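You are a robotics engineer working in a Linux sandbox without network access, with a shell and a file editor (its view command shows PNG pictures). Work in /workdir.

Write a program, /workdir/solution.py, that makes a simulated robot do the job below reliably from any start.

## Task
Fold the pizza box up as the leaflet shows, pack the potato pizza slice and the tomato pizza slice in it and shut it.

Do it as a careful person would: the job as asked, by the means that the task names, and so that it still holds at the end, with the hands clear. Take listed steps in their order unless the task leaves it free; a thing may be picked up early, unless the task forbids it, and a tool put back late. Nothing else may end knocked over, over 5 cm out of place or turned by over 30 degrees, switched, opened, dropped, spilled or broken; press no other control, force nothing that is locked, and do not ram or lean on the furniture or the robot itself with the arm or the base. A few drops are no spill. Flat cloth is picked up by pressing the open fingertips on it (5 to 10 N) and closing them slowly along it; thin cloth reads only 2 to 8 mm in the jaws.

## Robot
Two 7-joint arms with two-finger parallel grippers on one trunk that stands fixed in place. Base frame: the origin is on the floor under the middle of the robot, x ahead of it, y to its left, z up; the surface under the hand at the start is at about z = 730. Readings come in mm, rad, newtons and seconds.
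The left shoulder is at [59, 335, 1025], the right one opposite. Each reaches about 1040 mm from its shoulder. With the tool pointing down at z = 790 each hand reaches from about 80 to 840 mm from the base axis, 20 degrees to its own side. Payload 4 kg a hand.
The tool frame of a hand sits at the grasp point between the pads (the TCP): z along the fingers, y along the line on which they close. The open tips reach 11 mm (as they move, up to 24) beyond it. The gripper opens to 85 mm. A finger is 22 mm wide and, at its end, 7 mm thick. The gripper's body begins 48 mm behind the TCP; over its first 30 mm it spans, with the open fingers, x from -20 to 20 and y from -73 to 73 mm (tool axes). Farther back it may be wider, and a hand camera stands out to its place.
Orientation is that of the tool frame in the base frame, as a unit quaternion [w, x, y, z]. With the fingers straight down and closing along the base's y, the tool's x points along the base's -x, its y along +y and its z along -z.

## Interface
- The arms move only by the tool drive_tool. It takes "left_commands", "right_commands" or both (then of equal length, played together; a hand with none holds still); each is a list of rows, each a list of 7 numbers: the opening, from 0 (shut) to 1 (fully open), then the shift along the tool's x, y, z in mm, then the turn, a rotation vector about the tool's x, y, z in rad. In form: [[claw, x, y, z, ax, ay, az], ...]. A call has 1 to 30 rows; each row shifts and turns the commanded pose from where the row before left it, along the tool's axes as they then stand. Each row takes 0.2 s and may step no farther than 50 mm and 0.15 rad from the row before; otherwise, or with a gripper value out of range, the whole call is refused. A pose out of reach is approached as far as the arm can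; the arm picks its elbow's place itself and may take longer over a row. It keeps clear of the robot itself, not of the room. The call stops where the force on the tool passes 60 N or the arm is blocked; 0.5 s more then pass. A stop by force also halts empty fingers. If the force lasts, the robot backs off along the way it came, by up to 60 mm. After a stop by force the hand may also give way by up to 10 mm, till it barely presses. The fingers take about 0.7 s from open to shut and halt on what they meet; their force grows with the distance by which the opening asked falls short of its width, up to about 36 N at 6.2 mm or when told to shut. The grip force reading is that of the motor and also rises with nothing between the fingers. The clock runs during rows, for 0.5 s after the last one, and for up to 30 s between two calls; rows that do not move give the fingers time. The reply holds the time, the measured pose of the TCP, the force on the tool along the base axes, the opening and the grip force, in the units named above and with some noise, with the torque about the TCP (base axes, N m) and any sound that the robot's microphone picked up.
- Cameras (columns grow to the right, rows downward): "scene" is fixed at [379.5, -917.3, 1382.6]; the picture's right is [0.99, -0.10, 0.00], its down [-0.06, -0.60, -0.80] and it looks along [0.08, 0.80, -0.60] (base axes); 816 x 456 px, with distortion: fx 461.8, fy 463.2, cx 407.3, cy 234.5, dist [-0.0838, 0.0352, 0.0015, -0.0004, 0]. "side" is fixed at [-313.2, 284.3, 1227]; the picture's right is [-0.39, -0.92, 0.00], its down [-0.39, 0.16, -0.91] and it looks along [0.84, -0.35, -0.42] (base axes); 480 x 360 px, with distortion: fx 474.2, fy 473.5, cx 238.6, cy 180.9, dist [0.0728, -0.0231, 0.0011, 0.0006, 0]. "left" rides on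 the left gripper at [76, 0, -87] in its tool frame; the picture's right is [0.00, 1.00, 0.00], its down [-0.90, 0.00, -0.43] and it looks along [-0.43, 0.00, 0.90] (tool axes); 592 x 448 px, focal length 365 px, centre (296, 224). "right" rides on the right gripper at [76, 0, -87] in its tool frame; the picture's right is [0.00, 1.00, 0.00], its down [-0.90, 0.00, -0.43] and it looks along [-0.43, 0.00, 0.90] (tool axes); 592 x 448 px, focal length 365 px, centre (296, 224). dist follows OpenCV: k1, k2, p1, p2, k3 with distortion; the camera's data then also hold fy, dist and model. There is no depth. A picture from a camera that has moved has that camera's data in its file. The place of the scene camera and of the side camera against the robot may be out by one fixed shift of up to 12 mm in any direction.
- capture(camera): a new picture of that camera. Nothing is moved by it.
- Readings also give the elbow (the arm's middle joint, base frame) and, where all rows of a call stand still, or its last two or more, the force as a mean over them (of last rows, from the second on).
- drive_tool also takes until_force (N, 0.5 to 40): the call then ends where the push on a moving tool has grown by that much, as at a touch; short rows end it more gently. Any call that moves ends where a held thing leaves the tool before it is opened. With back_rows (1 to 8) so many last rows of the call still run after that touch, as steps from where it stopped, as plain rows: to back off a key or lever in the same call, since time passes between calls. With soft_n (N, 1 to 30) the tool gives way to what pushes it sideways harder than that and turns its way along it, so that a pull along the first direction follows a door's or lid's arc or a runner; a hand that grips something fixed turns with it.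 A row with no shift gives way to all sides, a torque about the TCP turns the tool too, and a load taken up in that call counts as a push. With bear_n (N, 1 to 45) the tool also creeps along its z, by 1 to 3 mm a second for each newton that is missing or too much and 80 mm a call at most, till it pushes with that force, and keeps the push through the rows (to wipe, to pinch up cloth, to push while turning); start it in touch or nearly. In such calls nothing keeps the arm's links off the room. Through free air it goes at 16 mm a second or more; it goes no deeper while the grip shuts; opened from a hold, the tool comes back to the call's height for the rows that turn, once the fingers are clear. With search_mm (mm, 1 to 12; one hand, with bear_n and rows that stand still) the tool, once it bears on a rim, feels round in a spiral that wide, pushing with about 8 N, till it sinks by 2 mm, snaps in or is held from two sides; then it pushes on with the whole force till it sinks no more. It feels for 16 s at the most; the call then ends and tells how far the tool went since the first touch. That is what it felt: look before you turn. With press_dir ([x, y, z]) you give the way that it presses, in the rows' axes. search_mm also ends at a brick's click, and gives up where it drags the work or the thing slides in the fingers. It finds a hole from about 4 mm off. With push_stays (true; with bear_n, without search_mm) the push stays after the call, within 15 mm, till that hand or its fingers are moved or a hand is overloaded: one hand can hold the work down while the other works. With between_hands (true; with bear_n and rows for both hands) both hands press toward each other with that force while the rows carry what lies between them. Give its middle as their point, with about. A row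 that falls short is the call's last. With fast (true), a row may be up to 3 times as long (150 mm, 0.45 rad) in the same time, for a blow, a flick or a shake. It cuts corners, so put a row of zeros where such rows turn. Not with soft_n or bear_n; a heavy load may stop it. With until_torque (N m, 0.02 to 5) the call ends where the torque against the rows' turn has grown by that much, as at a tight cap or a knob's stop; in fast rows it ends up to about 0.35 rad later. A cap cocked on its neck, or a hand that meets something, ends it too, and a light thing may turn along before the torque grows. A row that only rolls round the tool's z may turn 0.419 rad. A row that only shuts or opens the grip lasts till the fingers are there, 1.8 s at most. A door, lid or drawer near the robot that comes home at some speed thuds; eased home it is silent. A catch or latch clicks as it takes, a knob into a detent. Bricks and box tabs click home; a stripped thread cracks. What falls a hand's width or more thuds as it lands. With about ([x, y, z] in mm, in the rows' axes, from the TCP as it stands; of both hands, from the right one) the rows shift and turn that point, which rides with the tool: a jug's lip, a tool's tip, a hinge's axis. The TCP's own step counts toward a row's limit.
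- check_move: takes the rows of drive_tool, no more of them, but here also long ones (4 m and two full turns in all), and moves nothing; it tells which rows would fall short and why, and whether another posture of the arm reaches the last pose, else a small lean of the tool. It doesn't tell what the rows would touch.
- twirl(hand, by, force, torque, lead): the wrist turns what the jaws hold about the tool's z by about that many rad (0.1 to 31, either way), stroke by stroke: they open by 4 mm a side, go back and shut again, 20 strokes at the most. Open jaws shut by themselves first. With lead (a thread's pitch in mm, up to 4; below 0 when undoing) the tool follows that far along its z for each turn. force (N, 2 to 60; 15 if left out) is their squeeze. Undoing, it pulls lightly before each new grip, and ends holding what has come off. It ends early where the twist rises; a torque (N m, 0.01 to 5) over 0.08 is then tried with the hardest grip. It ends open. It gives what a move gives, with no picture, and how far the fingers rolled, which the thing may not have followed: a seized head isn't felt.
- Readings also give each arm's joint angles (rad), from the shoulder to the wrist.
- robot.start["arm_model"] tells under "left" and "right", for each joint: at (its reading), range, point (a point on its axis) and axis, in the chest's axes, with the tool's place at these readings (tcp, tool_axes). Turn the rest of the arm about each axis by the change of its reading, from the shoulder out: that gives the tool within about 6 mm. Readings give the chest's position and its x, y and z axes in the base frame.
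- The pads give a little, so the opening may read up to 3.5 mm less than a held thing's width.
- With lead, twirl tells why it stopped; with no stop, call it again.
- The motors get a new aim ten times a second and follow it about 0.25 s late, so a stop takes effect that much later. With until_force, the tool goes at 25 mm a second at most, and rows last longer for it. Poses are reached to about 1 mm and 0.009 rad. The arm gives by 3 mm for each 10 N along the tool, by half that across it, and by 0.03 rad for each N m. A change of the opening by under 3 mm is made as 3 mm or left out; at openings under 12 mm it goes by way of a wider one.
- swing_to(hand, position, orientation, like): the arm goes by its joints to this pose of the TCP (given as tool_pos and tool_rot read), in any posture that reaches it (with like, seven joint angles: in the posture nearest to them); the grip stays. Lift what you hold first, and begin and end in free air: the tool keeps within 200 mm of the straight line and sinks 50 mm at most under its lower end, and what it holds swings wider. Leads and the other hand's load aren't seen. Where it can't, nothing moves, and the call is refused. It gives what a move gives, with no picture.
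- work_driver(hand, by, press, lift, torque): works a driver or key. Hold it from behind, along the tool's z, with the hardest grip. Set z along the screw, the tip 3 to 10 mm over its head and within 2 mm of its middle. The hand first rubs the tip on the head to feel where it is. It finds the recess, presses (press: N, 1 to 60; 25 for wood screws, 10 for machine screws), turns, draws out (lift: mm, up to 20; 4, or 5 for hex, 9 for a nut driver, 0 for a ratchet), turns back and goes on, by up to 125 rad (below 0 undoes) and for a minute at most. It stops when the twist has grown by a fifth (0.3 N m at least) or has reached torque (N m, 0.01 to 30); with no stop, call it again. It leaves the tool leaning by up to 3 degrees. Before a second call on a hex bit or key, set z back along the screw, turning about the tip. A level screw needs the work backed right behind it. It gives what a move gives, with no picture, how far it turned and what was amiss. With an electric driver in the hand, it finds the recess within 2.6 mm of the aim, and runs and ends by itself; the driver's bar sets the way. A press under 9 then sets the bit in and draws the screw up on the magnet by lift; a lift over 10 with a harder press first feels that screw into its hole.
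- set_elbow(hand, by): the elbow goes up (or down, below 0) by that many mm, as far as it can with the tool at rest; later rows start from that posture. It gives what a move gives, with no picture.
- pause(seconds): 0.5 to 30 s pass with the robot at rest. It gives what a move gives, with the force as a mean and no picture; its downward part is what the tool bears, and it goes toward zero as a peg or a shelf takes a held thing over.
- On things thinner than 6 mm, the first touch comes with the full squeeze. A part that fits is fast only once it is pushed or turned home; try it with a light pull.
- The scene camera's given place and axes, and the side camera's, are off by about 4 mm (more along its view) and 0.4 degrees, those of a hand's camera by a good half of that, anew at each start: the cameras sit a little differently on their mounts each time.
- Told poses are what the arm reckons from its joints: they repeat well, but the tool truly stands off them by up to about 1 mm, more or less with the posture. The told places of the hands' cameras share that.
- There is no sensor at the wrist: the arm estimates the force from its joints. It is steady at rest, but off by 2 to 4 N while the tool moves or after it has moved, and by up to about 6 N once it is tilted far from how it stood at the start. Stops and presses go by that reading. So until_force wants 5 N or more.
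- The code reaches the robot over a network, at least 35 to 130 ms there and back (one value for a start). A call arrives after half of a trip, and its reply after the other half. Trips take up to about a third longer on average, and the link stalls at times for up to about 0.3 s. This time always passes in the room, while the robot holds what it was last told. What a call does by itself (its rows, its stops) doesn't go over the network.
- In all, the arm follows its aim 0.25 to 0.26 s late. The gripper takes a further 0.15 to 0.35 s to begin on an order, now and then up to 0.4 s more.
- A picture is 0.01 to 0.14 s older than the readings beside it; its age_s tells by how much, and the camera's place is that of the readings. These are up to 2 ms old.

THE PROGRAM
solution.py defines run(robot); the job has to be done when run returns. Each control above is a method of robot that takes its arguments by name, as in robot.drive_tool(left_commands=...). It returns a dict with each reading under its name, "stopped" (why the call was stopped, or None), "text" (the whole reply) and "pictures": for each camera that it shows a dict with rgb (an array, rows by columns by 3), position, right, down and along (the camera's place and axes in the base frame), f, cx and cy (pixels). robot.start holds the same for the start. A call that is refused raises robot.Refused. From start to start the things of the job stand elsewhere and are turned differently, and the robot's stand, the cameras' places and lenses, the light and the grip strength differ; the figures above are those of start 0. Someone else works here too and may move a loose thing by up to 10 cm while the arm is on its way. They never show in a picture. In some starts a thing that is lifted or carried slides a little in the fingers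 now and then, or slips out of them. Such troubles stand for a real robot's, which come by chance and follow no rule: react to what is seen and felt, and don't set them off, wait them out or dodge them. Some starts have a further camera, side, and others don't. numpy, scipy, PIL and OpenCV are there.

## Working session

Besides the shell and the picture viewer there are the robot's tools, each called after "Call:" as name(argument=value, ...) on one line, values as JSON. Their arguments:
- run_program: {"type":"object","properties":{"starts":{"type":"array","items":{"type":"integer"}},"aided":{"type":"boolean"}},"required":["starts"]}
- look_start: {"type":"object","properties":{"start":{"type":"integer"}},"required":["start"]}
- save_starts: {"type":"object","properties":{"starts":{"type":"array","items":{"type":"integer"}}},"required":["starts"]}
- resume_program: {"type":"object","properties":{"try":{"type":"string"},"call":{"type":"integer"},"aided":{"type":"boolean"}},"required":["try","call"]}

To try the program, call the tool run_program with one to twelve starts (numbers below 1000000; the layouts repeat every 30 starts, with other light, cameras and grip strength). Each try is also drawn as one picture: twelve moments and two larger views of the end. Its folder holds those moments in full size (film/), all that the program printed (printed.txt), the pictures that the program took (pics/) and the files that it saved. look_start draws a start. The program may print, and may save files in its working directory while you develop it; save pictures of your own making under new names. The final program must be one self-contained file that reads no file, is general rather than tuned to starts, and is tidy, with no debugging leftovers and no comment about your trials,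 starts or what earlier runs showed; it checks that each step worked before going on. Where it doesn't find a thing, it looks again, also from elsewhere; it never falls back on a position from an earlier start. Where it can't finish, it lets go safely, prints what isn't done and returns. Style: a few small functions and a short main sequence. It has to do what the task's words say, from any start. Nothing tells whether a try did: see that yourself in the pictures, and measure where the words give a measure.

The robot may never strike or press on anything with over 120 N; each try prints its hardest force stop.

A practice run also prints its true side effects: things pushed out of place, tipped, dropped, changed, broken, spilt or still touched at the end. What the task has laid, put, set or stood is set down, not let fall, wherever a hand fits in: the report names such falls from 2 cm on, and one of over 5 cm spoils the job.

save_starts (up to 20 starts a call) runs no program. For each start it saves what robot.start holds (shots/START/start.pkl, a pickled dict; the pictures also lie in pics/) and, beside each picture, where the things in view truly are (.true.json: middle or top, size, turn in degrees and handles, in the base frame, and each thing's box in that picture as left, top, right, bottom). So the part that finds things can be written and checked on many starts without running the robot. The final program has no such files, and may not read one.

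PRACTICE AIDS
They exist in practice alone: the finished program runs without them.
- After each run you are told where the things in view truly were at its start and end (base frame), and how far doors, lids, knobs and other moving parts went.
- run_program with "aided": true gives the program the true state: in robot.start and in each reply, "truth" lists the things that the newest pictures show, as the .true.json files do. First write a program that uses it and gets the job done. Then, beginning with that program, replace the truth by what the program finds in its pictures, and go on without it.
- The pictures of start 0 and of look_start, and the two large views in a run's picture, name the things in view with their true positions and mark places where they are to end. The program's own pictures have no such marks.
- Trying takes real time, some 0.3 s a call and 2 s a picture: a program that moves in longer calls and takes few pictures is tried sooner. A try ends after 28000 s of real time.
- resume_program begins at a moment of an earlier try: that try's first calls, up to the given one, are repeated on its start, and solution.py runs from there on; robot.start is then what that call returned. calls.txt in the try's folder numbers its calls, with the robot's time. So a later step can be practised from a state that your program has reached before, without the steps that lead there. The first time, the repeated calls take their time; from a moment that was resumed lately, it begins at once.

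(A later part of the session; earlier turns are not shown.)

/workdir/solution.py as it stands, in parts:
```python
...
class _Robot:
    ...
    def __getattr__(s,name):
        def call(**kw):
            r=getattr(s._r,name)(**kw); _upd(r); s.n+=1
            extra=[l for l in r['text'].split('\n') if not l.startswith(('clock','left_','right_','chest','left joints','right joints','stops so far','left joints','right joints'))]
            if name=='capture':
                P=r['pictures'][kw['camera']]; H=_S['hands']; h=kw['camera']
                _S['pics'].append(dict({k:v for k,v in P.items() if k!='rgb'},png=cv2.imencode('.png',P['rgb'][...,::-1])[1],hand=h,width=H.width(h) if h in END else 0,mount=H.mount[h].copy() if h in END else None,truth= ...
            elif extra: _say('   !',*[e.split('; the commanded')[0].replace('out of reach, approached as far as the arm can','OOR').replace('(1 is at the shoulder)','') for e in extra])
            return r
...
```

```bash
cd /workdir && cat runs/072_start81/log.txt | paste - -
```

```text
54.7/0.1 52.0/0.9 | 46.4/1.9 1.50 46.8/2.6 46.8/2.3	54.4/0.1 52.0/1.0 | 48.8/0.4! 2.00 47.2/3.1 48.1/1.0
54.7/0.0 50.8/0.1 | 40.3/6.9 1.30 48.1/0.7 48.1/0.7	54.7/0.0 50.8/0.2 | 46.1/1.5 1.30 46.1/1.7 46.4/1.1
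55.3/0.0 51.1/0.1 | 46.8/0.7 1.30 46.8/1.2 46.8/1.0	54.7/0.0 50.8/0.0 | 46.4/1.5 1.30 46.4/1.5 46.4/1.3
54.4/0.2 51.1/0.0 | 47.5/1.3 1.30 47.5/0.7 47.5/1.0	54.4/0.1 51.7/0.0 | 48.1/0.5 1.20 48.1/1.3 48.1/0.7
54.7/0.0 50.8/0.0 | 46.1/1.9 1.20 46.1/1.3 46.4/1.7	55.3/0.0 51.1/0.1 | 47.2/1.4 1.30 47.2/0.9 47.2/1.5
54.7/0.1 50.8/0.1 | 46.8/1.6 1.30 46.8/1.6 46.8/1.0	54.7/0.1 51.7/0.0 | 48.1/1.3 1.30 48.1/1.3 48.1/1.4
54.7/0.0 50.8/0.2 | 46.8/1.2 1.30 46.8/1.0 46.8/1.8	54.7/0.1 50.8/0.1 | 48.1/1.0 1.30 48.1/0.4 48.1/1.1
55.3/0.0 51.1/0.0 | 46.4/1.5 1.20 46.8/1.4 46.8/1.7	54.4/0.0 51.7/0.0 | 48.1/1.1 1.30 48.1/0.5 48.1/1.0
54.7/0.0 50.8/0.1 | 46.1/1.7 1.30 46.1/1.3 46.1/1.6	55.3/0.1 51.1/0.0 | 47.2/1.1 1.30 47.2/1.0 47.2/1.0
55.3/0.0 51.1/0.0 | 46.4/1.2 1.20 46.4/1.3 46.4/2.0	54.4/0.0 51.7/0.1 | 47.5/1.4 1.30 47.5/0.9 47.5/0.7
54.7/0.1 50.8/0.1 | 48.1/1.5 2.10 48.1/1.2 48.1/1.0	54.7/0.0 50.8/0.0 | 46.8/1.5 1.20 46.8/0.8 46.8/0.9
54.7/0.1 50.8/0.1 | 48.1/0.6 1.30 48.1/0.5 48.1/1.2	55.3/0.0 51.1/0.1 | 46.8/1.4 1.30 46.8/1.2 46.8/0.9
54.7/0.0 50.8/0.1 | 45.2/1.7 1.30 45.2/1.5 45.2/2.1	55.3/0.0 51.1/0.2 | 47.5/1.3 1.20 47.5/1.2 47.5/1.6
54.4/0.1 51.7/0.1 | 48.1/0.9 1.30 48.1/1.1 47.5/1.2	54.7/0.0 50.8/0.1 | 40.3/7.0 1.20 48.8/0.8 57.6/0.0
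54.4/0.1 51.7/0.0 | 47.5/1.1 1.30 48.1/1.6 47.5/0.8	54.7/0.0 50.8/0.1 | 41.9/0.0 1.30 48.1/0.5 48.1/0.7
54.7/0.0 50.8/0.0 | 46.4/1.2 1.20 46.4/1.1 46.4/1.3	54.4/0.0 51.1/0.0 | 47.5/0.7 1.30 47.5/0.7 47.5/0.9
54.4/0.1 51.7/0.1 | 48.1/1.0 1.30 48.1/0.9 48.1/1.1	54.7/0.1 50.8/0.1 | 46.4/1.3 1.30 46.4/1.7 46.4/1.1
54.4/0.0 51.1/0.0 | 47.5/1.1 1.30 47.5/1.3 47.5/0.8	54.7/0.1 50.8/0.1 | 48.1/1.1 1.30 48.1/1.1 48.4/0.8
55.3/0.0 51.1/0.0 | 46.8/0.8 1.20 46.8/1.0 46.8/0.6	54.7/0.1 50.8/0.1 | 46.1/1.5 1.30 46.1/1.7 46.1/1.2
54.7/0.0 50.8/0.0 | 46.4/1.1 1.30 46.4/1.2 46.4/0.9	54.4/0.0 51.1/0.1 | 47.5/0.7 1.30 47.5/0.9 47.5/1.1
54.7/0.1 51.7/0.0 | 48.1/1.1 1.30 48.1/0.1 48.1/0.8	54.7/0.0 51.1/0.0 | 46.4/1.3 1.30 46.4/2.1 46.4/1.2
54.4/0.1 51.7/0.0 | 48.1/1.3 1.30 47.5/0.8 48.1/0.9	54.7/0.0 50.8/0.1 | 46.1/1.5 1.20 46.1/1.8 46.1/1.4
54.7/0.1 50.8/0.0 | 46.4/0.9 1.30 46.4/1.2 46.4/1.1	54.4/0.0 51.7/0.1 | 48.1/0.8 1.30 47.5/1.2 47.5/0.3
54.7/0.0 50.8/0.0 | 40.3/6.9 1.20 48.8/0.8 48.1/1.0	54.7/0.0 50.8/0.1 | 46.4/1.5 1.30 46.4/1.4 46.4/1.6
54.4/0.0 51.1/0.1 | 47.5/0.8 1.20 47.5/0.3 47.5/0.9	54.7/0.2 51.7/0.1 | 48.1/1.3 1.30 48.1/1.1 48.1/0.3
```

```bash
cd /workdir && cat > x8.py <<'E'

def run(robot):
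    def ask(w,n=1,dz=0.0):
        r=robot.drive_tool(left_commands=[[w/85,0,0,dz,0,0,0]]*n); return r
    f=lambda r:f"{r['left_grip_width']:.1f}/{r['left_gripper_force']:.1f}{'!' if r['stopped'] else ''}"
    r=robot.check_move(left_commands=[[0.5,0,0,0,0,0,0]]); print(list(r),r['text'],file=_LOG)
    poll=(lambda:robot.check_move(left_commands=[[0.5,0,0,0,0,0,0]])) if 'left_grip_width' in r else (lambda:robot.capture(camera='left'))
    for i in range(24):
        o=[f(ask(54.5,2)),f(ask(51,2))]
        t=robot.pause(seconds=0.5)['clock']
        r=ask(47.5,1,1.0*(-1)**(i+1)); o+=['|',f"{r['clock']-t:.2f}",f(r)]
        for k in range(9):
            _tm.sleep(0.05); r=poll(); o+=[f(r)]
        print(*o,f"{r['clock']-t:.2f}",file=_LOG,flush=True)
E
./build x8.py; python3 - <<'E'
s=open('/workdir/solution.py').read().replace("            if name=='capture':","            if name=='capture' and 'hands' in _S:")
open('/workdir/solution.py','w').write(s)
E
```

```text
1312 core.py
```

Call:
resume_program(try="069_start81", call=248)

```text
start 81: the program crashed; ended at 559 s after 6 calls; force stops 0; side effects: pizza slice is still touched; picture: runs/073_start81/film.png
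truly, at the start (base frame, mm): pizza box middle [520.0, -71.0, 731.0], turned 154.0 degrees; potato pizza slice middle [639.0, 263.0, 754.0], turned -162.0 degrees; pizza box inside top [519.0, -73.0, 733.0], turned 154.0 degrees; tomato pizza slice middle [553.0, 238.0, 754.0], turned -167.0 degrees; pizza box left side middle [620.0, -120.0, 731.0], turned to 0.0 degrees (shut 90.0, open 0.0); pizza box back wall middle [469.0, -176.0, 731.0], turned to -0.0 degrees (shut 90.0, open 0.0); pizza box left back ear middle [569.0, -225.0, 731.0], turned to 0.0 degrees (shut 90.0, open 0.0); small serving board middle [596.0, 251.0, 736.0], turned -164.0 degrees; pizza box right side middle [420.0, -22.0, 731.0], turned to 0.0 degrees (shut 90.0, open 0.0); pizza box front wall middle [571.0, 34.0, 731.0], turned to -0.0 degrees (shut 90.0, open 0.0); pizza box right back ear middle [369.0, -127.0, 731.0], turned to 0.0 degrees (shut 90.0, open 0.0); pizza box left front ear middle [672.0, -15.0, 731.0], turned to -0.0 degrees (shut 90.0, open 0.0); pizza box wall top middle [584.0, 59.0, 731.0], turned to -0.0 degrees (shut 90.0, open 0.0); pizza box right front ear middle [472.0, 83.0, 731.0], turned to -0.0 degrees (shut 90.0, open 0.0); pizza box lid middle [420.0, -276.0, 731.0], turned to 0.0 degrees (shut 90.0, open 0.0); pizza box inner wall middle [596.0, 84.0, 731.0], turned to 0.0 degrees (shut 90.0, open 0.0)
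truly, at the end (base frame, mm): pizza box middle [446.0, -170.0, 731.0], turned 177.0 degrees; potato pizza slice middle [411.0, -171.0, 745.0], turned 176.0 degrees; pizza box inside top [446.0, -171.0, 733.0], turned 177.0 degrees; tomato pizza slice middle [554.0, 238.0, 754.0], turned -168.0 degrees; small serving board middle [596.0, 251.0, 736.0], turned -164.0 degrees; pizza box lid flap middle [434.0, -431.0, 890.0], turned to 59.4 degrees (shut 90.0, open 0.0); pizza box left lid wing middle [520.0, -364.0, 829.0], turned to 86.8 degrees (shut 90.0, open 0.0); pizza box right lid wing middle [354.0, -356.0, 829.0], turned to 86.8 degrees (shut 90.0, open 0.0); pizza box lid middle [437.0, -370.0, 812.0], turned to 14.6 degrees (shut 90.0, open 0.0); pizza box left front ear middle [508.0, -84.0, 757.0], turned to 89.6 degrees (shut 90.0, open 0.0); pizza box front wall middle [450.0, -78.0, 757.0], turned to 89.5 degrees (shut 90.0, open 0.0); pizza box wall top middle [450.0, -81.0, 782.0], turned to 80.7 degrees (shut 90.0, open 0.0); pizza box inner wall middle [450.0, -85.0, 758.0], turned to 98.4 degrees (shut 90.0, open 0.0); pizza box right front ear middle [392.0, -79.0, 757.0], turned to 89.7 degrees (shut 90.0, open 0.0); pizza box left back ear middle [501.0, -262.0, 757.0], turned to 87.0 degrees (shut 90.0, open 0.0); pizza box right back ear middle [383.0, -256.0, 757.0], turned to 88.1 degrees (shut 90.0, open 0.0)
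truly, parts that move: pizza box left side turns from 90 (shut) to 0 (open) degrees: 0 at the start, 0 to 0 on the way, 0 at the end; pizza box back wall turns from 90 (shut) to 0 (open) degrees: -0 at the start, -0 to -0 on the way, -0 at the end; pizza box left back ear turns from 90 (shut) to 0 (open) degrees: 0 at the start, 0 to 87 on the way, 87 at the end; pizza box right side turns from 90 (shut) to 0 (open) degrees: 0 at the start, 0 to 0 on the way, 0 at the end; pizza box front wall turns from 90 (shut) to 0 (open) degrees: -0 at the start, -0 to 89.5 on the way, 89.5 at the end; pizza box right back ear turns from 90 (shut) to 0 (open) degrees: 0 at the start, 0 to 88.1 on the way, 88.1 at the end; pizza box left front ear turns from 90 (shut) to 0 (open) degrees: -0 at the start, -0 to 89.6 on the way, 89.6 at the end; pizza box wall top turns from 90 (shut) to 0 (open) degrees: -0 at the start, -0 to 80.7 on the way, 80.7 at the end
Traceback (most recent call last):
  File "solution.py", line 1439, in run
    _tm.sleep(0.05); r=poll(); o+=[f(r)]
                                   ~^^^
  File "solution.py", line 1431, in <lambda>
    f=lambda r:f"{r['left_grip_width']:.1f}/{r['left_gripper_force']:.1f}{'!' if r['stopped'] else ''}"
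                  ~^^^^^^^^^^^^^^^^^^^
KeyError: 'left_grip_width'
```

```bash
cd /workdir && cat runs/073_start81/log.txt | cut -c1-400
```

```text
['stopped', 'text', 'every row is in reach', 'pictures'] every row is in reach
```

```bash
cd /workdir && cat > x8.py <<'E'

def run(robot):
    def ask(w,n=1,dz=0.0):
        return robot.drive_tool(left_commands=[[w/85,0,0,dz,0,0,0]]*n)
    f=lambda r:f"{r['left_grip_width']:.1f}/{r['left_gripper_force']:.1f}{'!' if r['stopped'] else ''}"
    def gap():
        im=robot.capture(camera='left')['pictures']['left']['rgb'][425:445].astype(float)
        dark=(im[...,0]<1.25*im[...,1])&(im.max(2)<45)
        c=np.flatnonzero(dark.mean(0)>0.6); return c[c>296].min()-c[c<296].max()
    a=ask(54.5,2)['left_grip_width']; ga=gap(); b=ask(48,3)['left_grip_width']; gb=gap(); print(a,ga,b,gb,file=_LOG)
    for i in range(26):
        o=[f(ask(54.5,2)),f(ask(51,2))]
        r=ask(47.5,1,1.0*(-1)**(i+1)); o+=['|',f(r)]
        for k in range(9):
            _tm.sleep(0.03); o+=[f'{b+(gap()-gb)*(a-b)/(ga-gb):.0f}']
        t=r['clock']; r=robot.pause(seconds=0.5)
        print(*o,f(r),f"{r['clock']-t:.2f}",file=_LOG,flush=True)
E
./build x8.py
```

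```text
1312 core.py
```

Call:
resume_program(try="069_start81", call=248)

```text
start 81: the program ran to its end; ended at 717 s after 342 calls; force stops 0; side effects: pizza slice is still touched; picture: runs/074_start81/film.png
truly, at the start (base frame, mm): pizza box middle [520.0, -71.0, 731.0], turned 154.0 degrees; potato pizza slice middle [639.0, 263.0, 754.0], turned -162.0 degrees; pizza box inside top [519.0, -73.0, 733.0], turned 154.0 degrees; tomato pizza slice middle [553.0, 238.0, 754.0], turned -167.0 degrees; pizza box left side middle [620.0, -120.0, 731.0], turned to 0.0 degrees (shut 90.0, open 0.0); pizza box back wall middle [469.0, -176.0, 731.0], turned to -0.0 degrees (shut 90.0, open 0.0); pizza box left back ear middle [569.0, -225.0, 731.0], turned to 0.0 degrees (shut 90.0, open 0.0); small serving board middle [596.0, 251.0, 736.0], turned -164.0 degrees; pizza box right side middle [420.0, -22.0, 731.0], turned to 0.0 degrees (shut 90.0, open 0.0); pizza box front wall middle [571.0, 34.0, 731.0], turned to -0.0 degrees (shut 90.0, open 0.0); pizza box right back ear middle [369.0, -127.0, 731.0], turned to 0.0 degrees (shut 90.0, open 0.0); pizza box left front ear middle [672.0, -15.0, 731.0], turned to -0.0 degrees (shut 90.0, open 0.0); pizza box wall top middle [584.0, 59.0, 731.0], turned to -0.0 degrees (shut 90.0, open 0.0); pizza box right front ear middle [472.0, 83.0, 731.0], turned to -0.0 degrees (shut 90.0, open 0.0); pizza box lid middle [420.0, -276.0, 731.0], turned to 0.0 degrees (shut 90.0, open 0.0); pizza box inner wall middle [596.0, 84.0, 731.0], turned to 0.0 degrees (shut 90.0, open 0.0)
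truly, at the end (base frame, mm): pizza box middle [446.0, -170.0, 731.0], turned 177.0 degrees; potato pizza slice middle [411.0, -171.0, 745.0], turned 176.0 degrees; pizza box inside top [446.0, -171.0, 733.0], turned 177.0 degrees; tomato pizza slice middle [554.0, 238.0, 754.0], turned -168.0 degrees; small serving board middle [596.0, 250.0, 736.0], turned -164.0 degrees; pizza box lid flap middle [434.0, -431.0, 890.0], turned to 59.4 degrees (shut 90.0, open 0.0); pizza box left lid wing middle [520.0, -364.0, 829.0], turned to 86.8 degrees (shut 90.0, open 0.0); pizza box right lid wing middle [354.0, -356.0, 829.0], turned to 86.8 degrees (shut 90.0, open 0.0); pizza box lid middle [437.0, -370.0, 812.0], turned to 14.6 degrees (shut 90.0, open 0.0); pizza box left front ear middle [508.0, -84.0, 757.0], turned to 89.6 degrees (shut 90.0, open 0.0); pizza box front wall middle [450.0, -78.0, 757.0], turned to 89.5 degrees (shut 90.0, open 0.0); pizza box wall top middle [450.0, -81.0, 782.0], turned to 80.7 degrees (shut 90.0, open 0.0); pizza box inner wall middle [450.0, -85.0, 758.0], turned to 98.4 degrees (shut 90.0, open 0.0); pizza box right front ear middle [392.0, -79.0, 757.0], turned to 89.7 degrees (shut 90.0, open 0.0); pizza box left back ear middle [501.0, -262.0, 757.0], turned to 87.0 degrees (shut 90.0, open 0.0); pizza box right back ear middle [383.0, -256.0, 757.0], turned to 88.1 degrees (shut 90.0, open 0.0)
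truly, parts that move: pizza box left side turns from 90 (shut) to 0 (open) degrees: 0 at the start, 0 to 0 on the way, 0 at the end; pizza box back wall turns from 90 (shut) to 0 (open) degrees: -0 at the start, -0 to -0 on the way, -0 at the end; pizza box left back ear turns from 90 (shut) to 0 (open) degrees: 0 at the start, 0 to 87 on the way, 87 at the end; pizza box right side turns from 90 (shut) to 0 (open) degrees: 0 at the start, 0 to 0 on the way, 0 at the end; pizza box front wall turns from 90 (shut) to 0 (open) degrees: -0 at the start, -0 to 89.5 on the way, 89.5 at the end; pizza box right back ear turns from 90 (shut) to 0 (open) degrees: 0 at the start, 0 to 88.1 on the way, 88.1 at the end; pizza box left front ear turns from 90 (shut) to 0 (open) degrees: -0 at the start, -0 to 89.6 on the way, 89.6 at the end; pizza box wall top turns from 90 (shut) to 0 (open) degrees: -0 at the start, -0 to 80.7 on the way, 80.7 at the end
```

```bash
cd /workdir && cat runs/074_start81/log.txt | cut -c1-400
```

```text
54.7 244 47.5 206
54.4/0.1 51.7/0.7 | 47.2/2.2 47 47 47 47 47 47 47 47 47 47.2/2.2 2.20
54.0/0.2 51.1/0.4 | 47.2/2.1 47 48 49 51 47 47 49 47 48 47.2/2.9 2.10
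55.3/0.0 51.1/1.0 | 46.8/1.9 47 47 49 47 49 48 48 47 47 46.8/2.1 2.20
54.7/0.1 51.1/1.2 | 46.8/2.0 47 49 47 47 47 47 49 49 49 46.8/3.0 2.20
54.7/0.1 51.1/1.4 | 46.8/1.7 49 47 49 47 47 49 47 49 47 46.8/2.1 2.10
54.7/0.0 51.1/1.2 | 46.8/2.2 47 49 49 48 47 48 47 49 47 46.8/2.2 2.10
54.7/0.1 51.1/0.5 | 47.5/1.5 48 47 47 48 48 48 48 48 48 47.5/1.9 2.30
54.4/0.0 52.0/1.0 | 47.2/1.9 48 48 48 47 47 48 48 48 48 47.5/2.3 2.20
54.4/0.0 51.7/0.8 | 47.2/2.1 47 48 47 47 47 49 47 47 47 47.2/1.7 2.20
54.4/0.0 51.7/0.6 | 47.2/1.9 47 49 47 47 47 49 49 48 48 47.2/2.4 2.50
55.3/0.1 51.7/1.3 | 46.8/1.6 47 47 47 47 47 48 47 47 47 46.8/1.9 2.20
54.7/0.1 51.1/0.6 | 51.1/1.9! 53 48 48 48 50 50 50 50 50 48.1/1.8 2.20
54.7/0.0 51.1/1.2 | 45.5/0.0 50 48 48 48 48 48 48 48 48 48.4/1.4 2.20
54.4/0.2 51.1/0.0 | 47.5/1.1 48 50 50 50 50 50 50 48 50 47.5/1.2 2.20
54.7/0.0 50.8/0.1 | 48.1/0.7 48 48 48 48 48 48 50 48 48 48.1/1.2 2.20
55.3/0.1 51.1/0.1 | 47.2/0.0 48 48 48 48 48 50 48 48 48 47.5/0.7 2.30
54.4/0.1 51.7/0.1 | 48.1/1.2 48 48 50 50 48 48 48 50 48 48.1/0.7 2.10
54.7/0.1 50.8/0.0 | 40.3/7.4 42 50 50 48 48 48 48 48 48 48.1/0.5 2.20
54.7/0.1 50.8/0.0 | 46.4/1.3 47 47 48 48 47 47 47 47 47 46.4/0.8 2.20
54.4/0.0 51.7/0.2 | 48.1/1.1 50 50 50 48 50 50 50 50 48 48.1/0.7 2.30
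54.7/0.1 50.8/0.0 | 47.5/0.0 49 48 48 48 48 48 48 50 48 47.5/0.7 2.20
54.4/0.1 51.7/0.1 | 48.1/1.1 48 50 50 48 50 48 48 50 50 48.1/0.9 2.20
54.7/0.1 50.8/0.1 | 46.8/0.8 49 49 50 50 50 50 49 49 50 46.8/1.4 2.20
54.7/0.0 50.8/0.0 | 48.1/0.6 48 48 48 48 48 48 50 48 48 48.1/0.7 2.40
54.7/0.0 50.8/0.2 | 46.8/1.4 47 47 47 48 47 48 47 47 47 46.8/1.4 2.20
54.7/0.0 50.8/0.0 | 45.2/2.8 45 45 45 45 45 45 45 45 45 44.8/2.6 2.20
```

```bash
cd /workdir && cat > x8.py <<'E'

def run(robot):
    def ask(w,n=1,dz=0.0):
        return robot.drive_tool(left_commands=[[w/85,0,0,dz,0,0,0]]*n)
    f=lambda r:f"{r['left_grip_width']:.1f}/{r['left_gripper_force']:.1f}{'!' if r['stopped'] else ''}"
    for w in (68,57,53.5):
        print('from',w,file=_LOG)
        for i in range(40):
            o=[f(ask(w,3))]
            r=ask(47.5,1,1.0*(-1)**(i+1)); o+=[f(r)]
            r=robot.pause(seconds=0.5)
            print(*o,f(r),end=' | ' if i%4<3 else '\n',file=_LOG,flush=True)
E
./build x8.py
```

```text
1312 core.py
```

Call:
resume_program(try="069_start81", call=248)

```text
start 81: the program ran to its end; ended at 1027 s after 360 calls; force stops 0; side effects: pizza slice is still touched; picture: runs/075_start81/film.png
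truly, at the start (base frame, mm): pizza box middle [520.0, -71.0, 731.0], turned 154.0 degrees; potato pizza slice middle [639.0, 263.0, 754.0], turned -162.0 degrees; pizza box inside top [519.0, -73.0, 733.0], turned 154.0 degrees; tomato pizza slice middle [553.0, 238.0, 754.0], turned -167.0 degrees; pizza box left side middle [620.0, -120.0, 731.0], turned to 0.0 degrees (shut 90.0, open 0.0); pizza box back wall middle [469.0, -176.0, 731.0], turned to -0.0 degrees (shut 90.0, open 0.0); pizza box left back ear middle [569.0, -225.0, 731.0], turned to 0.0 degrees (shut 90.0, open 0.0); small serving board middle [596.0, 251.0, 736.0], turned -164.0 degrees; pizza box right side middle [420.0, -22.0, 731.0], turned to 0.0 degrees (shut 90.0, open 0.0); pizza box front wall middle [571.0, 34.0, 731.0], turned to -0.0 degrees (shut 90.0, open 0.0); pizza box right back ear middle [369.0, -127.0, 731.0], turned to 0.0 degrees (shut 90.0, open 0.0); pizza box left front ear middle [672.0, -15.0, 731.0], turned to -0.0 degrees (shut 90.0, open 0.0); pizza box wall top middle [584.0, 59.0, 731.0], turned to -0.0 degrees (shut 90.0, open 0.0); pizza box right front ear middle [472.0, 83.0, 731.0], turned to -0.0 degrees (shut 90.0, open 0.0); pizza box lid middle [420.0, -276.0, 731.0], turned to 0.0 degrees (shut 90.0, open 0.0); pizza box inner wall middle [596.0, 84.0, 731.0], turned to 0.0 degrees (shut 90.0, open 0.0)
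truly, at the end (base frame, mm): pizza box middle [446.0, -170.0, 731.0], turned 177.0 degrees; potato pizza slice middle [411.0, -171.0, 745.0], turned 176.0 degrees; pizza box inside top [446.0, -171.0, 733.0], turned 177.0 degrees; tomato pizza slice middle [556.0, 226.0, 754.0], turned -168.0 degrees; small serving board middle [596.0, 250.0, 736.0], turned -164.0 degrees; pizza box lid flap middle [434.0, -431.0, 890.0], turned to 59.4 degrees (shut 90.0, open 0.0); pizza box left lid wing middle [520.0, -364.0, 829.0], turned to 86.8 degrees (shut 90.0, open 0.0); pizza box right lid wing middle [354.0, -356.0, 829.0], turned to 86.8 degrees (shut 90.0, open 0.0); pizza box lid middle [437.0, -370.0, 812.0], turned to 14.6 degrees (shut 90.0, open 0.0); pizza box left front ear middle [508.0, -84.0, 757.0], turned to 89.6 degrees (shut 90.0, open 0.0); pizza box front wall middle [450.0, -78.0, 757.0], turned to 89.5 degrees (shut 90.0, open 0.0); pizza box wall top middle [450.0, -81.0, 782.0], turned to 80.7 degrees (shut 90.0, open 0.0); pizza box inner wall middle [450.0, -85.0, 758.0], turned to 98.4 degrees (shut 90.0, open 0.0); pizza box right front ear middle [392.0, -79.0, 757.0], turned to 89.7 degrees (shut 90.0, open 0.0); pizza box left back ear middle [501.0, -262.0, 757.0], turned to 87.0 degrees (shut 90.0, open 0.0); pizza box right back ear middle [383.0, -256.0, 757.0], turned to 88.1 degrees (shut 90.0, open 0.0)
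truly, parts that move: pizza box left side turns from 90 (shut) to 0 (open) degrees: 0 at the start, 0 to 0 on the way, 0 at the end; pizza box back wall turns from 90 (shut) to 0 (open) degrees: -0 at the start, -0 to -0 on the way, -0 at the end; pizza box left back ear turns from 90 (shut) to 0 (open) degrees: 0 at the start, 0 to 87 on the way, 87 at the end; pizza box right side turns from 90 (shut) to 0 (open) degrees: 0 at the start, 0 to 0 on the way, 0 at the end; pizza box front wall turns from 90 (shut) to 0 (open) degrees: -0 at the start, -0 to 89.5 on the way, 89.5 at the end; pizza box right back ear turns from 90 (shut) to 0 (open) degrees: 0 at the start, 0 to 88.1 on the way, 88.1 at the end; pizza box left front ear turns from 90 (shut) to 0 (open) degrees: -0 at the start, -0 to 89.6 on the way, 89.6 at the end; pizza box wall top turns from 90 (shut) to 0 (open) degrees: -0 at the start, -0 to 80.7 on the way, 80.7 at the end
```

```bash
cd /workdir && cat runs/075_start81/log.txt | cut -c1-400
```

```text
from 68
68.8/0.1 48.1/1.9 48.1/1.3 | 68.0/0.1 47.5/2.1 47.5/2.1 | 68.4/0.0 48.1/1.7 48.4/1.6 | 68.0/0.2 48.1/1.8 47.5/1.6
68.8/0.0 48.4/1.1 48.4/1.4 | 68.0/0.0 47.2/2.3 47.2/2.2 | 68.4/0.0 48.1/2.1 48.1/1.4 | 67.7/0.0 48.4/2.1 48.8/0.1
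68.4/0.1 48.1/1.3 48.1/1.8 | 68.0/0.0 46.4/2.9 46.4/1.8 | 68.4/0.0 47.5/1.3 48.1/1.4 | 68.8/0.1 48.1/0.7 48.1/1.3
68.0/0.1 47.5/1.9 47.2/1.8 | 68.4/0.1 47.5/1.9 47.5/1.8 | 68.8/0.0 48.1/1.9 48.1/1.4 | 68.0/0.0 47.5/1.5 47.5/1.5
68.4/0.0 48.1/1.8 48.1/1.9 | 68.0/0.2 46.4/6.5 50.4/0.2 | 68.4/0.1 47.5/1.9 47.5/1.4 | 68.8/0.0 48.1/1.9 48.1/0.9
68.0/0.1 46.8/1.7 46.8/1.4 | 67.7/0.2 48.4/1.8 47.5/1.8 | 68.8/0.0 48.1/1.3 48.1/1.2 | 68.0/0.1 47.5/1.1 47.5/1.3
68.4/0.0 48.1/1.5 48.1/1.4 | 68.0/0.1 46.4/3.6 46.4/2.7 | 68.4/0.1 48.1/2.3 48.1/2.1 | 68.0/0.0 48.4/1.8 47.5/1.6
68.8/0.0 48.1/1.7 48.1/1.2 | 68.0/0.1 46.8/2.2 46.8/1.9 | 68.0/0.0 46.8/8.3 47.5/1.5 | 68.4/0.1 48.1/1.4 48.1/0.9
68.0/0.1 46.8/1.4 47.2/1.3 | 68.0/0.1 46.4/2.9 46.4/1.7 | 68.4/0.1 48.1/1.1 48.1/1.8 | 68.8/0.1 48.1/1.1 48.4/1.0
68.0/0.1 47.2/1.2 47.2/1.4 | 68.4/0.0 47.5/1.7 47.5/1.9 | 68.8/0.0 48.1/1.3 48.1/1.2 | 68.0/0.0 47.5/1.9 47.5/0.9
from 57
57.6/0.1 48.1/1.5 48.1/1.3 | 56.9/0.0 46.4/2.9 46.4/2.3 | 57.2/0.1 47.2/1.2 47.2/2.0 | 57.2/0.1 47.2/1.9 47.2/2.3
57.2/0.0 47.2/2.2 47.2/1.7 | 57.2/0.1 47.2/2.1 46.8/1.7 | 56.9/0.0 46.4/1.7 46.4/2.2 | 57.6/0.0 48.1/0.7 48.1/1.5
56.9/0.0 46.4/2.9 46.4/2.7 | 57.2/0.1 47.5/1.1 47.5/1.6 | 57.6/0.0 48.1/1.1 48.1/1.0 | 56.9/0.0 46.4/1.9 46.4/2.3
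57.6/0.1 48.1/0.9 48.1/1.3 | 56.9/0.0 47.2/4.3 46.1/2.2 | 56.9/0.1 47.2/2.2 47.2/2.2 | 56.9/0.1 46.8/2.4 46.8/1.7
57.6/0.1 48.1/1.1 48.1/1.3 | 56.9/0.0 46.4/1.5 46.4/2.0 | 57.6/0.0 48.1/1.3 48.1/1.3 | 56.9/0.1 46.4/3.0 46.4/2.4
57.2/0.1 47.2/1.2 47.2/1.6 | 57.2/0.0 47.5/1.4 47.5/1.5 | 57.6/0.0 48.1/1.1 48.1/1.7 | 56.9/0.1 47.2/1.6 47.2/2.0
56.9/0.0 46.8/2.7 46.8/1.7 | 57.6/0.0 48.1/1.3 48.1/1.6 | 56.9/0.1 46.4/1.8 46.4/2.3 | 57.6/0.0 48.1/1.7 48.1/1.2
56.9/0.1 46.1/1.8 46.1/2.0 | 57.2/0.1 46.8/1.4 46.8/1.6 | 56.9/0.0 46.4/2.3 46.4/2.1 | 57.2/0.0 48.1/1.0 48.1/1.3
56.9/0.0 46.1/2.7 46.1/2.6 | 57.2/0.0 47.2/2.0 47.2/1.5 | 57.2/0.1 47.2/1.4 47.2/2.4 | 56.9/0.1 47.2/1.7 47.2/2.0
57.2/0.1 47.2/1.8 47.2/2.2 | 57.2/0.0 47.5/1.2 47.5/1.6 | 57.6/0.1 48.1/1.4 48.1/0.7 | 56.9/0.0 47.2/1.8 47.2/1.5
from 53.5
54.0/0.1 47.2/1.5 47.2/1.3 | 53.3/0.0 47.5/1.4 47.5/1.2 | 53.6/0.1 48.1/1.3 48.4/1.7 | 53.3/0.2 47.2/2.5 46.8/1.1
54.0/0.2 46.8/1.8 46.8/1.4 | 53.6/0.1 46.8/7.9 47.5/1.4 | 53.6/0.1 48.1/0.8 48.1/1.3 | 54.0/0.0 46.8/2.6 46.8/2.2
53.6/0.0 48.1/1.4 48.1/1.6 | 54.0/0.0 46.8/2.4 46.8/2.0 | 54.0/0.0 46.4/1.3 46.4/2.0 | 53.3/0.1 48.1/1.6 48.1/1.8
54.0/0.1 46.4/2.1 46.4/2.3 | 53.6/0.0 48.1/1.6 48.1/1.6 | 54.0/0.0 46.4/2.0 46.4/1.8 | 53.3/0.0 47.5/1.0 47.5/1.3
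53.6/0.0 48.1/1.5 48.1/1.1 | 54.0/0.1 47.2/1.9 47.2/1.6 | 54.0/0.1 46.4/1.7 46.4/1.7 | 53.6/0.0 48.1/1.2 48.1/1.4
54.0/0.0 46.4/2.2 46.4/2.3 | 53.3/0.0 47.5/1.4 47.5/1.4 | 53.6/0.0 48.1/1.2 48.1/0.9 | 54.0/0.0 47.2/2.0 47.2/1.2
54.0/0.1 46.8/1.9 46.8/2.3 | 53.6/0.1 46.1/2.8 46.4/2.0 | 54.0/0.0 47.2/0.9 47.2/1.8 | 54.0/0.1 47.2/1.6 47.2/1.3
53.3/0.0 47.2/1.3 47.2/1.7 | 53.3/0.0 47.5/1.5 47.5/1.4 | 53.6/0.1 48.1/1.4 48.1/1.9 | 54.0/0.0 47.2/1.7 47.2/1.5
53.3/0.0 47.5/1.5 48.1/1.9 | 53.6/0.1 48.1/1.0 48.1/1.3 | 54.0/0.1 47.2/1.5 47.2/1.7 | 54.0/0.0 40.9/10.1 49.1/0.7
53.3/0.0 47.5/1.3 47.5/1.4 | 53.6/0.1 48.1/0.5 48.1/1.3 | 54.0/0.0 46.1/1.6 46.1/1.7 | 54.0/0.0 47.2/1.2 47.2/1.1
```

```bash
cd /workdir && cat src/e_slices.py && cat build && ls
```

```text
# ---------------------------------------------------------------- seeing the slices

SLICE = vec(130, 52)
TOPPING = vec(116, 48)
ON_TABLE, ON_BOARD = 22.0, 34.0  # heights of a slice's topping
FINE = 2.0
PATCH = 80.0
SURE = 0.42  # the least score that counts as a match of a slice's pattern


def grid(middle, top, radius, heading=0.0):
    """A square grid of base-frame points at this height over the table."""
    steps = np.arange(-radius, radius + 1, FINE)
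    offsets = np.dstack(np.meshgrid(steps, steps, [0.0], indexing="ij"))
    return vec(*middle, TABLE + top) + offsets @ turn(Z, heading).T


def oblong(size):
    return (np.abs(grid((0, 0), 0, PATCH)[..., :2]) <= size / 2).all(axis=2)


def sauce(view, points, least=2.0):
    return sample((view.red > least).astype(np.float32), view.project(points))


def potato(view, points):
    """One for pale yellow, minus one for the darker board round it."""
    dim = view.green < 0.65 * cv2.dilate(view.green, np.ones((25, 25)))
    pale = (view.red > 0.3) & (view.red < 1.3) & (view.blue < 0) & ~dim
    board = (view.red > 1.3) | (dim & (view.red > 0.3))
    return sample(pale - board.astype(np.float32), view.project(points))


def detail(view, points):
    """The fine pattern of light and dark, whatever the lighting."""
    scale = view.focal / max(view.camera()[0][2] - points[0, 0, 2], 50)
    shade = sample(cv2.GaussianBlur(np.log(view.green + 10), (0, 0), scale), view.project(points))
    return np.tanh((shade - cv2.GaussianBlur(shade, (0, 0), 2.5)) / 0.06)


def from_above(views, feature, points):
    clear = [sample(view.clear.astype(np.float32), view.project(points)) for view in views]
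    return (sum(part * feature(view, points) for part, view in zip(clear, views))
            / np.maximum(sum(clear), 1))


def match(views, stencils, middle, radius, tops=(ON_BOARD,)):
    """The best score near middle of a stencil for each feature, and its (x, y, top, heading)."""
    best = (-np.inf, None)
    for top in tops:
        points = grid(middle, top, radius)
        images = [from_above(views, feature, points) for feature in stencils]
        for heading in range(0, 360, 3):
            spin = cv2.getRotationMatrix2D((PATCH / FINE,) * 2, heading, 1)
            score = sum(cv2.filter2D(image, -1, cv2.warpAffine(stencil, spin, stencil.shape),
                                     borderType=cv2.BORDER_CONSTANT)
                        for image, stencil in zip(images, stencils.values()))
            cell = np.unravel_index(score.argmax(), score.shape)
            if score[cell] > best[0]:
                best = (score[cell], vec(*points[cell][:2], top, heading))
    return best


def pattern_at(view, place):
    """The stencil for the detail of the slice that a view shows at this place."""
    pattern = from_above([view], detail, grid(place[:2], place[2], PATCH, place[3]))
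    pattern = (pattern - pattern[oblong(SLICE).any(axis=1)].mean(axis=0)) * oblong(SLICE - 2)
    return pattern / (np.sum(pattern ** 2) + 1)


class Slice:
    """A slice, found on the board by its colour and known by its pattern from then on.

    redness tells how much a reddish top speaks for or against this slice.
    """

    def __init__(self, views, colour, redness, middle, radius):
        inside, band = oblong(TOPPING), oblong(TOPPING + 20) & ~oblong(TOPPING)
        outline = {colour: inside / inside.sum() - band / band.sum()}
        middle = match(views, outline, middle, radius)[1][:2]
        (self.score, self.place), view = max(
            ((match([view], outline, middle, 90), view) for view in views), key=lambda found: found[0][0])
        self.stencils = {detail: pattern_at(view, self.place),
                         partial(sauce, least=1.75): redness * inside / inside.sum()}
        self.in_hand, self.slid = None, 0.0

    def find(self, views, radius, tops=np.arange(ON_TABLE, 80, 12)):
        score, place = match(views, self.stencils, self.place[:2], radius, tops)
        if score > SURE:
            self.place = place
        return score > SURE

    def corners(self, box):
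        """The corners of its top in the box frame."""
        origin, frame = box.frame()
        outline = np.array([(*(SLICE / 2 * (a, b)), 0) for a in (1, -1) for b in (1, -1)])
        return (outline @ turn(Z, self.place[3]).T + self.place[:3] + TABLE * Z - origin) @ frame


def find_slices(hands, views):
    """The potato slice and the tomato slice, which lie side by side on their board."""
    for views in chain([views], sweeps(hands)):
        red = Slice(views, sauce, 0.3, (500, 0), 600)
        yellow = Slice(views, potato, -1.5, red.place[:2], 160)
        if red.score > 0.3 and yellow.score > 0.8:
            return yellow, red
    raise Trouble("the slices are nowhere to be seen")


# ---------------------------------------------------------------- packing

ROOMY = 68.0  # an opening that clears a slice
SNUG = 46.0  # an opening that holds a slice and leaves no dent
BITE = 15.0  # how far the fingertips reach down a slice's sides
CARRY = 74.0


def over(point, azimuth, up, width):
    """The left hand's fingertips over a point, the wrist leant a little to the camera's side."""
    return Box(*point[:2], azimuth).at((0, 0, up), upright(0, 0, 10), width)


def facing(heading):
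    """The azimuth along a slice that keeps the left wrist well inside its range."""
    return 300 + (heading - 300) % 180


def held_place(hands):
    """The place (x, y, top, heading) of a slice that the left hand holds as it took it."""
    position, axes = hands.pose(L)
    return vec(*(position + tip_reach(SNUG) * axes[:, 2] + (BITE - TABLE) * Z), azimuth_of(axes))


def holding(hands, piece):
    """Whether the slice is seen or felt between the fingers; notes how far it has slid down."""
    held = held_place(hands)
    score, place = match([hands.look(L)], piece.in_hand, held[:2], 90, held[2] - np.arange(0, 13, 2))
    if score > SURE:
        piece.slid = held[2] - place[2]
    return score > SURE or hands.grip(L) > 1.3


def locate(hands, piece):
    """Look for a slice from above where it was last known to be, else all over the table."""
    def from_near(up):
        hands.travel({L: [over(piece.place, facing(piece.place[3]), up, ROOMY)]})
        return piece.find([hands.look(L)], 240)

    if not (from_near(190) or from_near(140)
            or any(piece.find(views, 600, (ON_TABLE, ON_BOARD)) and (from_near(230) or from_near(160))
                   for views in sweeps(hands))):
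        raise Trouble("a slice is nowhere to be seen")


def pick(hands, piece):
    """Close in on a slice, see that it is still there, and lift it; whether it is held."""
    expected, azimuth = piece.place, facing(piece.place[3])
    hands.travel({L: [over(expected, azimuth, up, ROOMY) for up in (130, expected[2] + 26)]})
    if not piece.find([hands.look(L)], 110) or np.linalg.norm((piece.place - expected)[:2]) > 20:
        return False
    piece.place[3] = azimuth + wrap(piece.place[3] - azimuth, 180)
    top, at = piece.place[2], partial(over, piece.place, piece.place[3])
    hands.move({L: [at(top + 12, ROOMY), at(top - BITE, ROOMY)]}, 12)
    for width in SNUG + 7, SNUG + 3.5, SNUG:
        hands.move({L: [at(top - BITE, width)] * 5})
    piece.in_hand, piece.slid = {detail: pattern_at(hands.look(L), held_place(hands))}, 0.0
    hands.travel({L: [at(up, SNUG) for up in (top, max(CARRY, top + 10))]}, 15)
    return holding(hands, piece)


def set_down(hands, piece):
    """Lower the held slice to its place, let go of it and lift the hand."""
    top, at = piece.place[2], partial(over, piece.place, piece.place[3])
    hands.travel({L: [at(max(CARRY, top + 10), SNUG)]}, 25)
    for up in [top + 8] + [top - BITE + 1] * 4:
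        with suppress(Blocked):
            hands.move({L: [at(up + piece.slid, SNUG)]}, 8, carrying=True)
            if up < top:
                break
        if not holding(hands, piece):
            break
    position, axes, _ = hands.aim[L]
    hands.travel({L: [(position, axes, 57)] * 3 + [at(CARRY, 57), at(130, 57)]}, 20)


def watch(hands, box):
    """The box as the right hand's camera shows it now, or None."""
    views = [hands.look(R)]
    for guess in (lambda: box, lambda: find_box(box, views)):
        seen = best_fit(guess(), views, [{}])
        if misfit(seen, views) < 0.07:
            return box if np.linalg.norm((seen.place() - box.place()) * (1, 1, 2)) < 8 else seen
    return None


def carry(hands, box, piece, side):
    """Bring the held slice to its half of the box, following the box if it has been moved."""
    for _ in range(3):
        slot, azimuth = placed_points(box.place()[None], [(35 * side, 3)])[0, 0], box["yaw"] + 270
        hands.travel({L: [over(slot, azimuth, CARRY, SNUG)]}, 25)
        seen = watch(hands, box)
        if seen is box:
            piece.place = vec(*slot, CARD + ON_TABLE, azimuth)
            return
        box = seen or box


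def lies_in(box, piece, side):
    """Whether a slice lies flat in its half of the box, clear of where the lid's edges go."""
    corners = piece.corners(box) * (side, 1, 1)
    return np.all(corners > (-4, -78, 0)) and np.all(corners < (78, 88, 32))


def pack(hands, box, piece, side):
    for _ in range(6):
        locate(hands, piece)
        if lies_in(box, piece, side):
            return box
        try:
            if pick(hands, piece):
                carry(hands, box, piece, side)
        except Blocked:
            back_off(hands)
        if piece.in_hand and holding(hands, piece):
            set_down(hands, piece)
        piece.in_hand = None
        box = inspect(hands, box)
    raise Trouble("a slice does not stay in the box")
#!/bin/bash
cd /workdir; cat src/a_base.py src/b_vision.py src/c_motion.py src/c2_look.py src/d_steps.py $(ls src/e_*.py 2>/dev/null) src/f_main.py > core.py
if [ "$1" = final ]; then cp core.py solution.py; else cat core.py dev.py $1 > solution.py; fi
python3 -c "import ast;ast.parse(open('solution.py').read())"; python3 -m pyflakes core.py 2>/dev/null; wc -l core.py
build
core.py
dev.py
dry.py
dv.py
ik.py
layouts.py
lg
lib0.py
lib1.py
main0.py
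main1.py
mont.py
pics
reach_main.py
rect.py
rep.py
runs
shots
sm
solution.py
src
start0
steps1.py
steps1_v39.py
t.py
t1.py
t10.py
t11.py
t12.py
t13.py
t14.py
t15.py
t16.py
t17.py
t18.py
t19.py
t2.py
t20.py
t21.py
t22.py
t23.py
t24.py
t3.py
t4.py
t5.py
t6.py
t7.py
t8.py
t9.py
truth.py
tv.py
v
x1.py
x2.py
x3.py
x4.py
x5.py
x6.py
x7.py
x8.py
```

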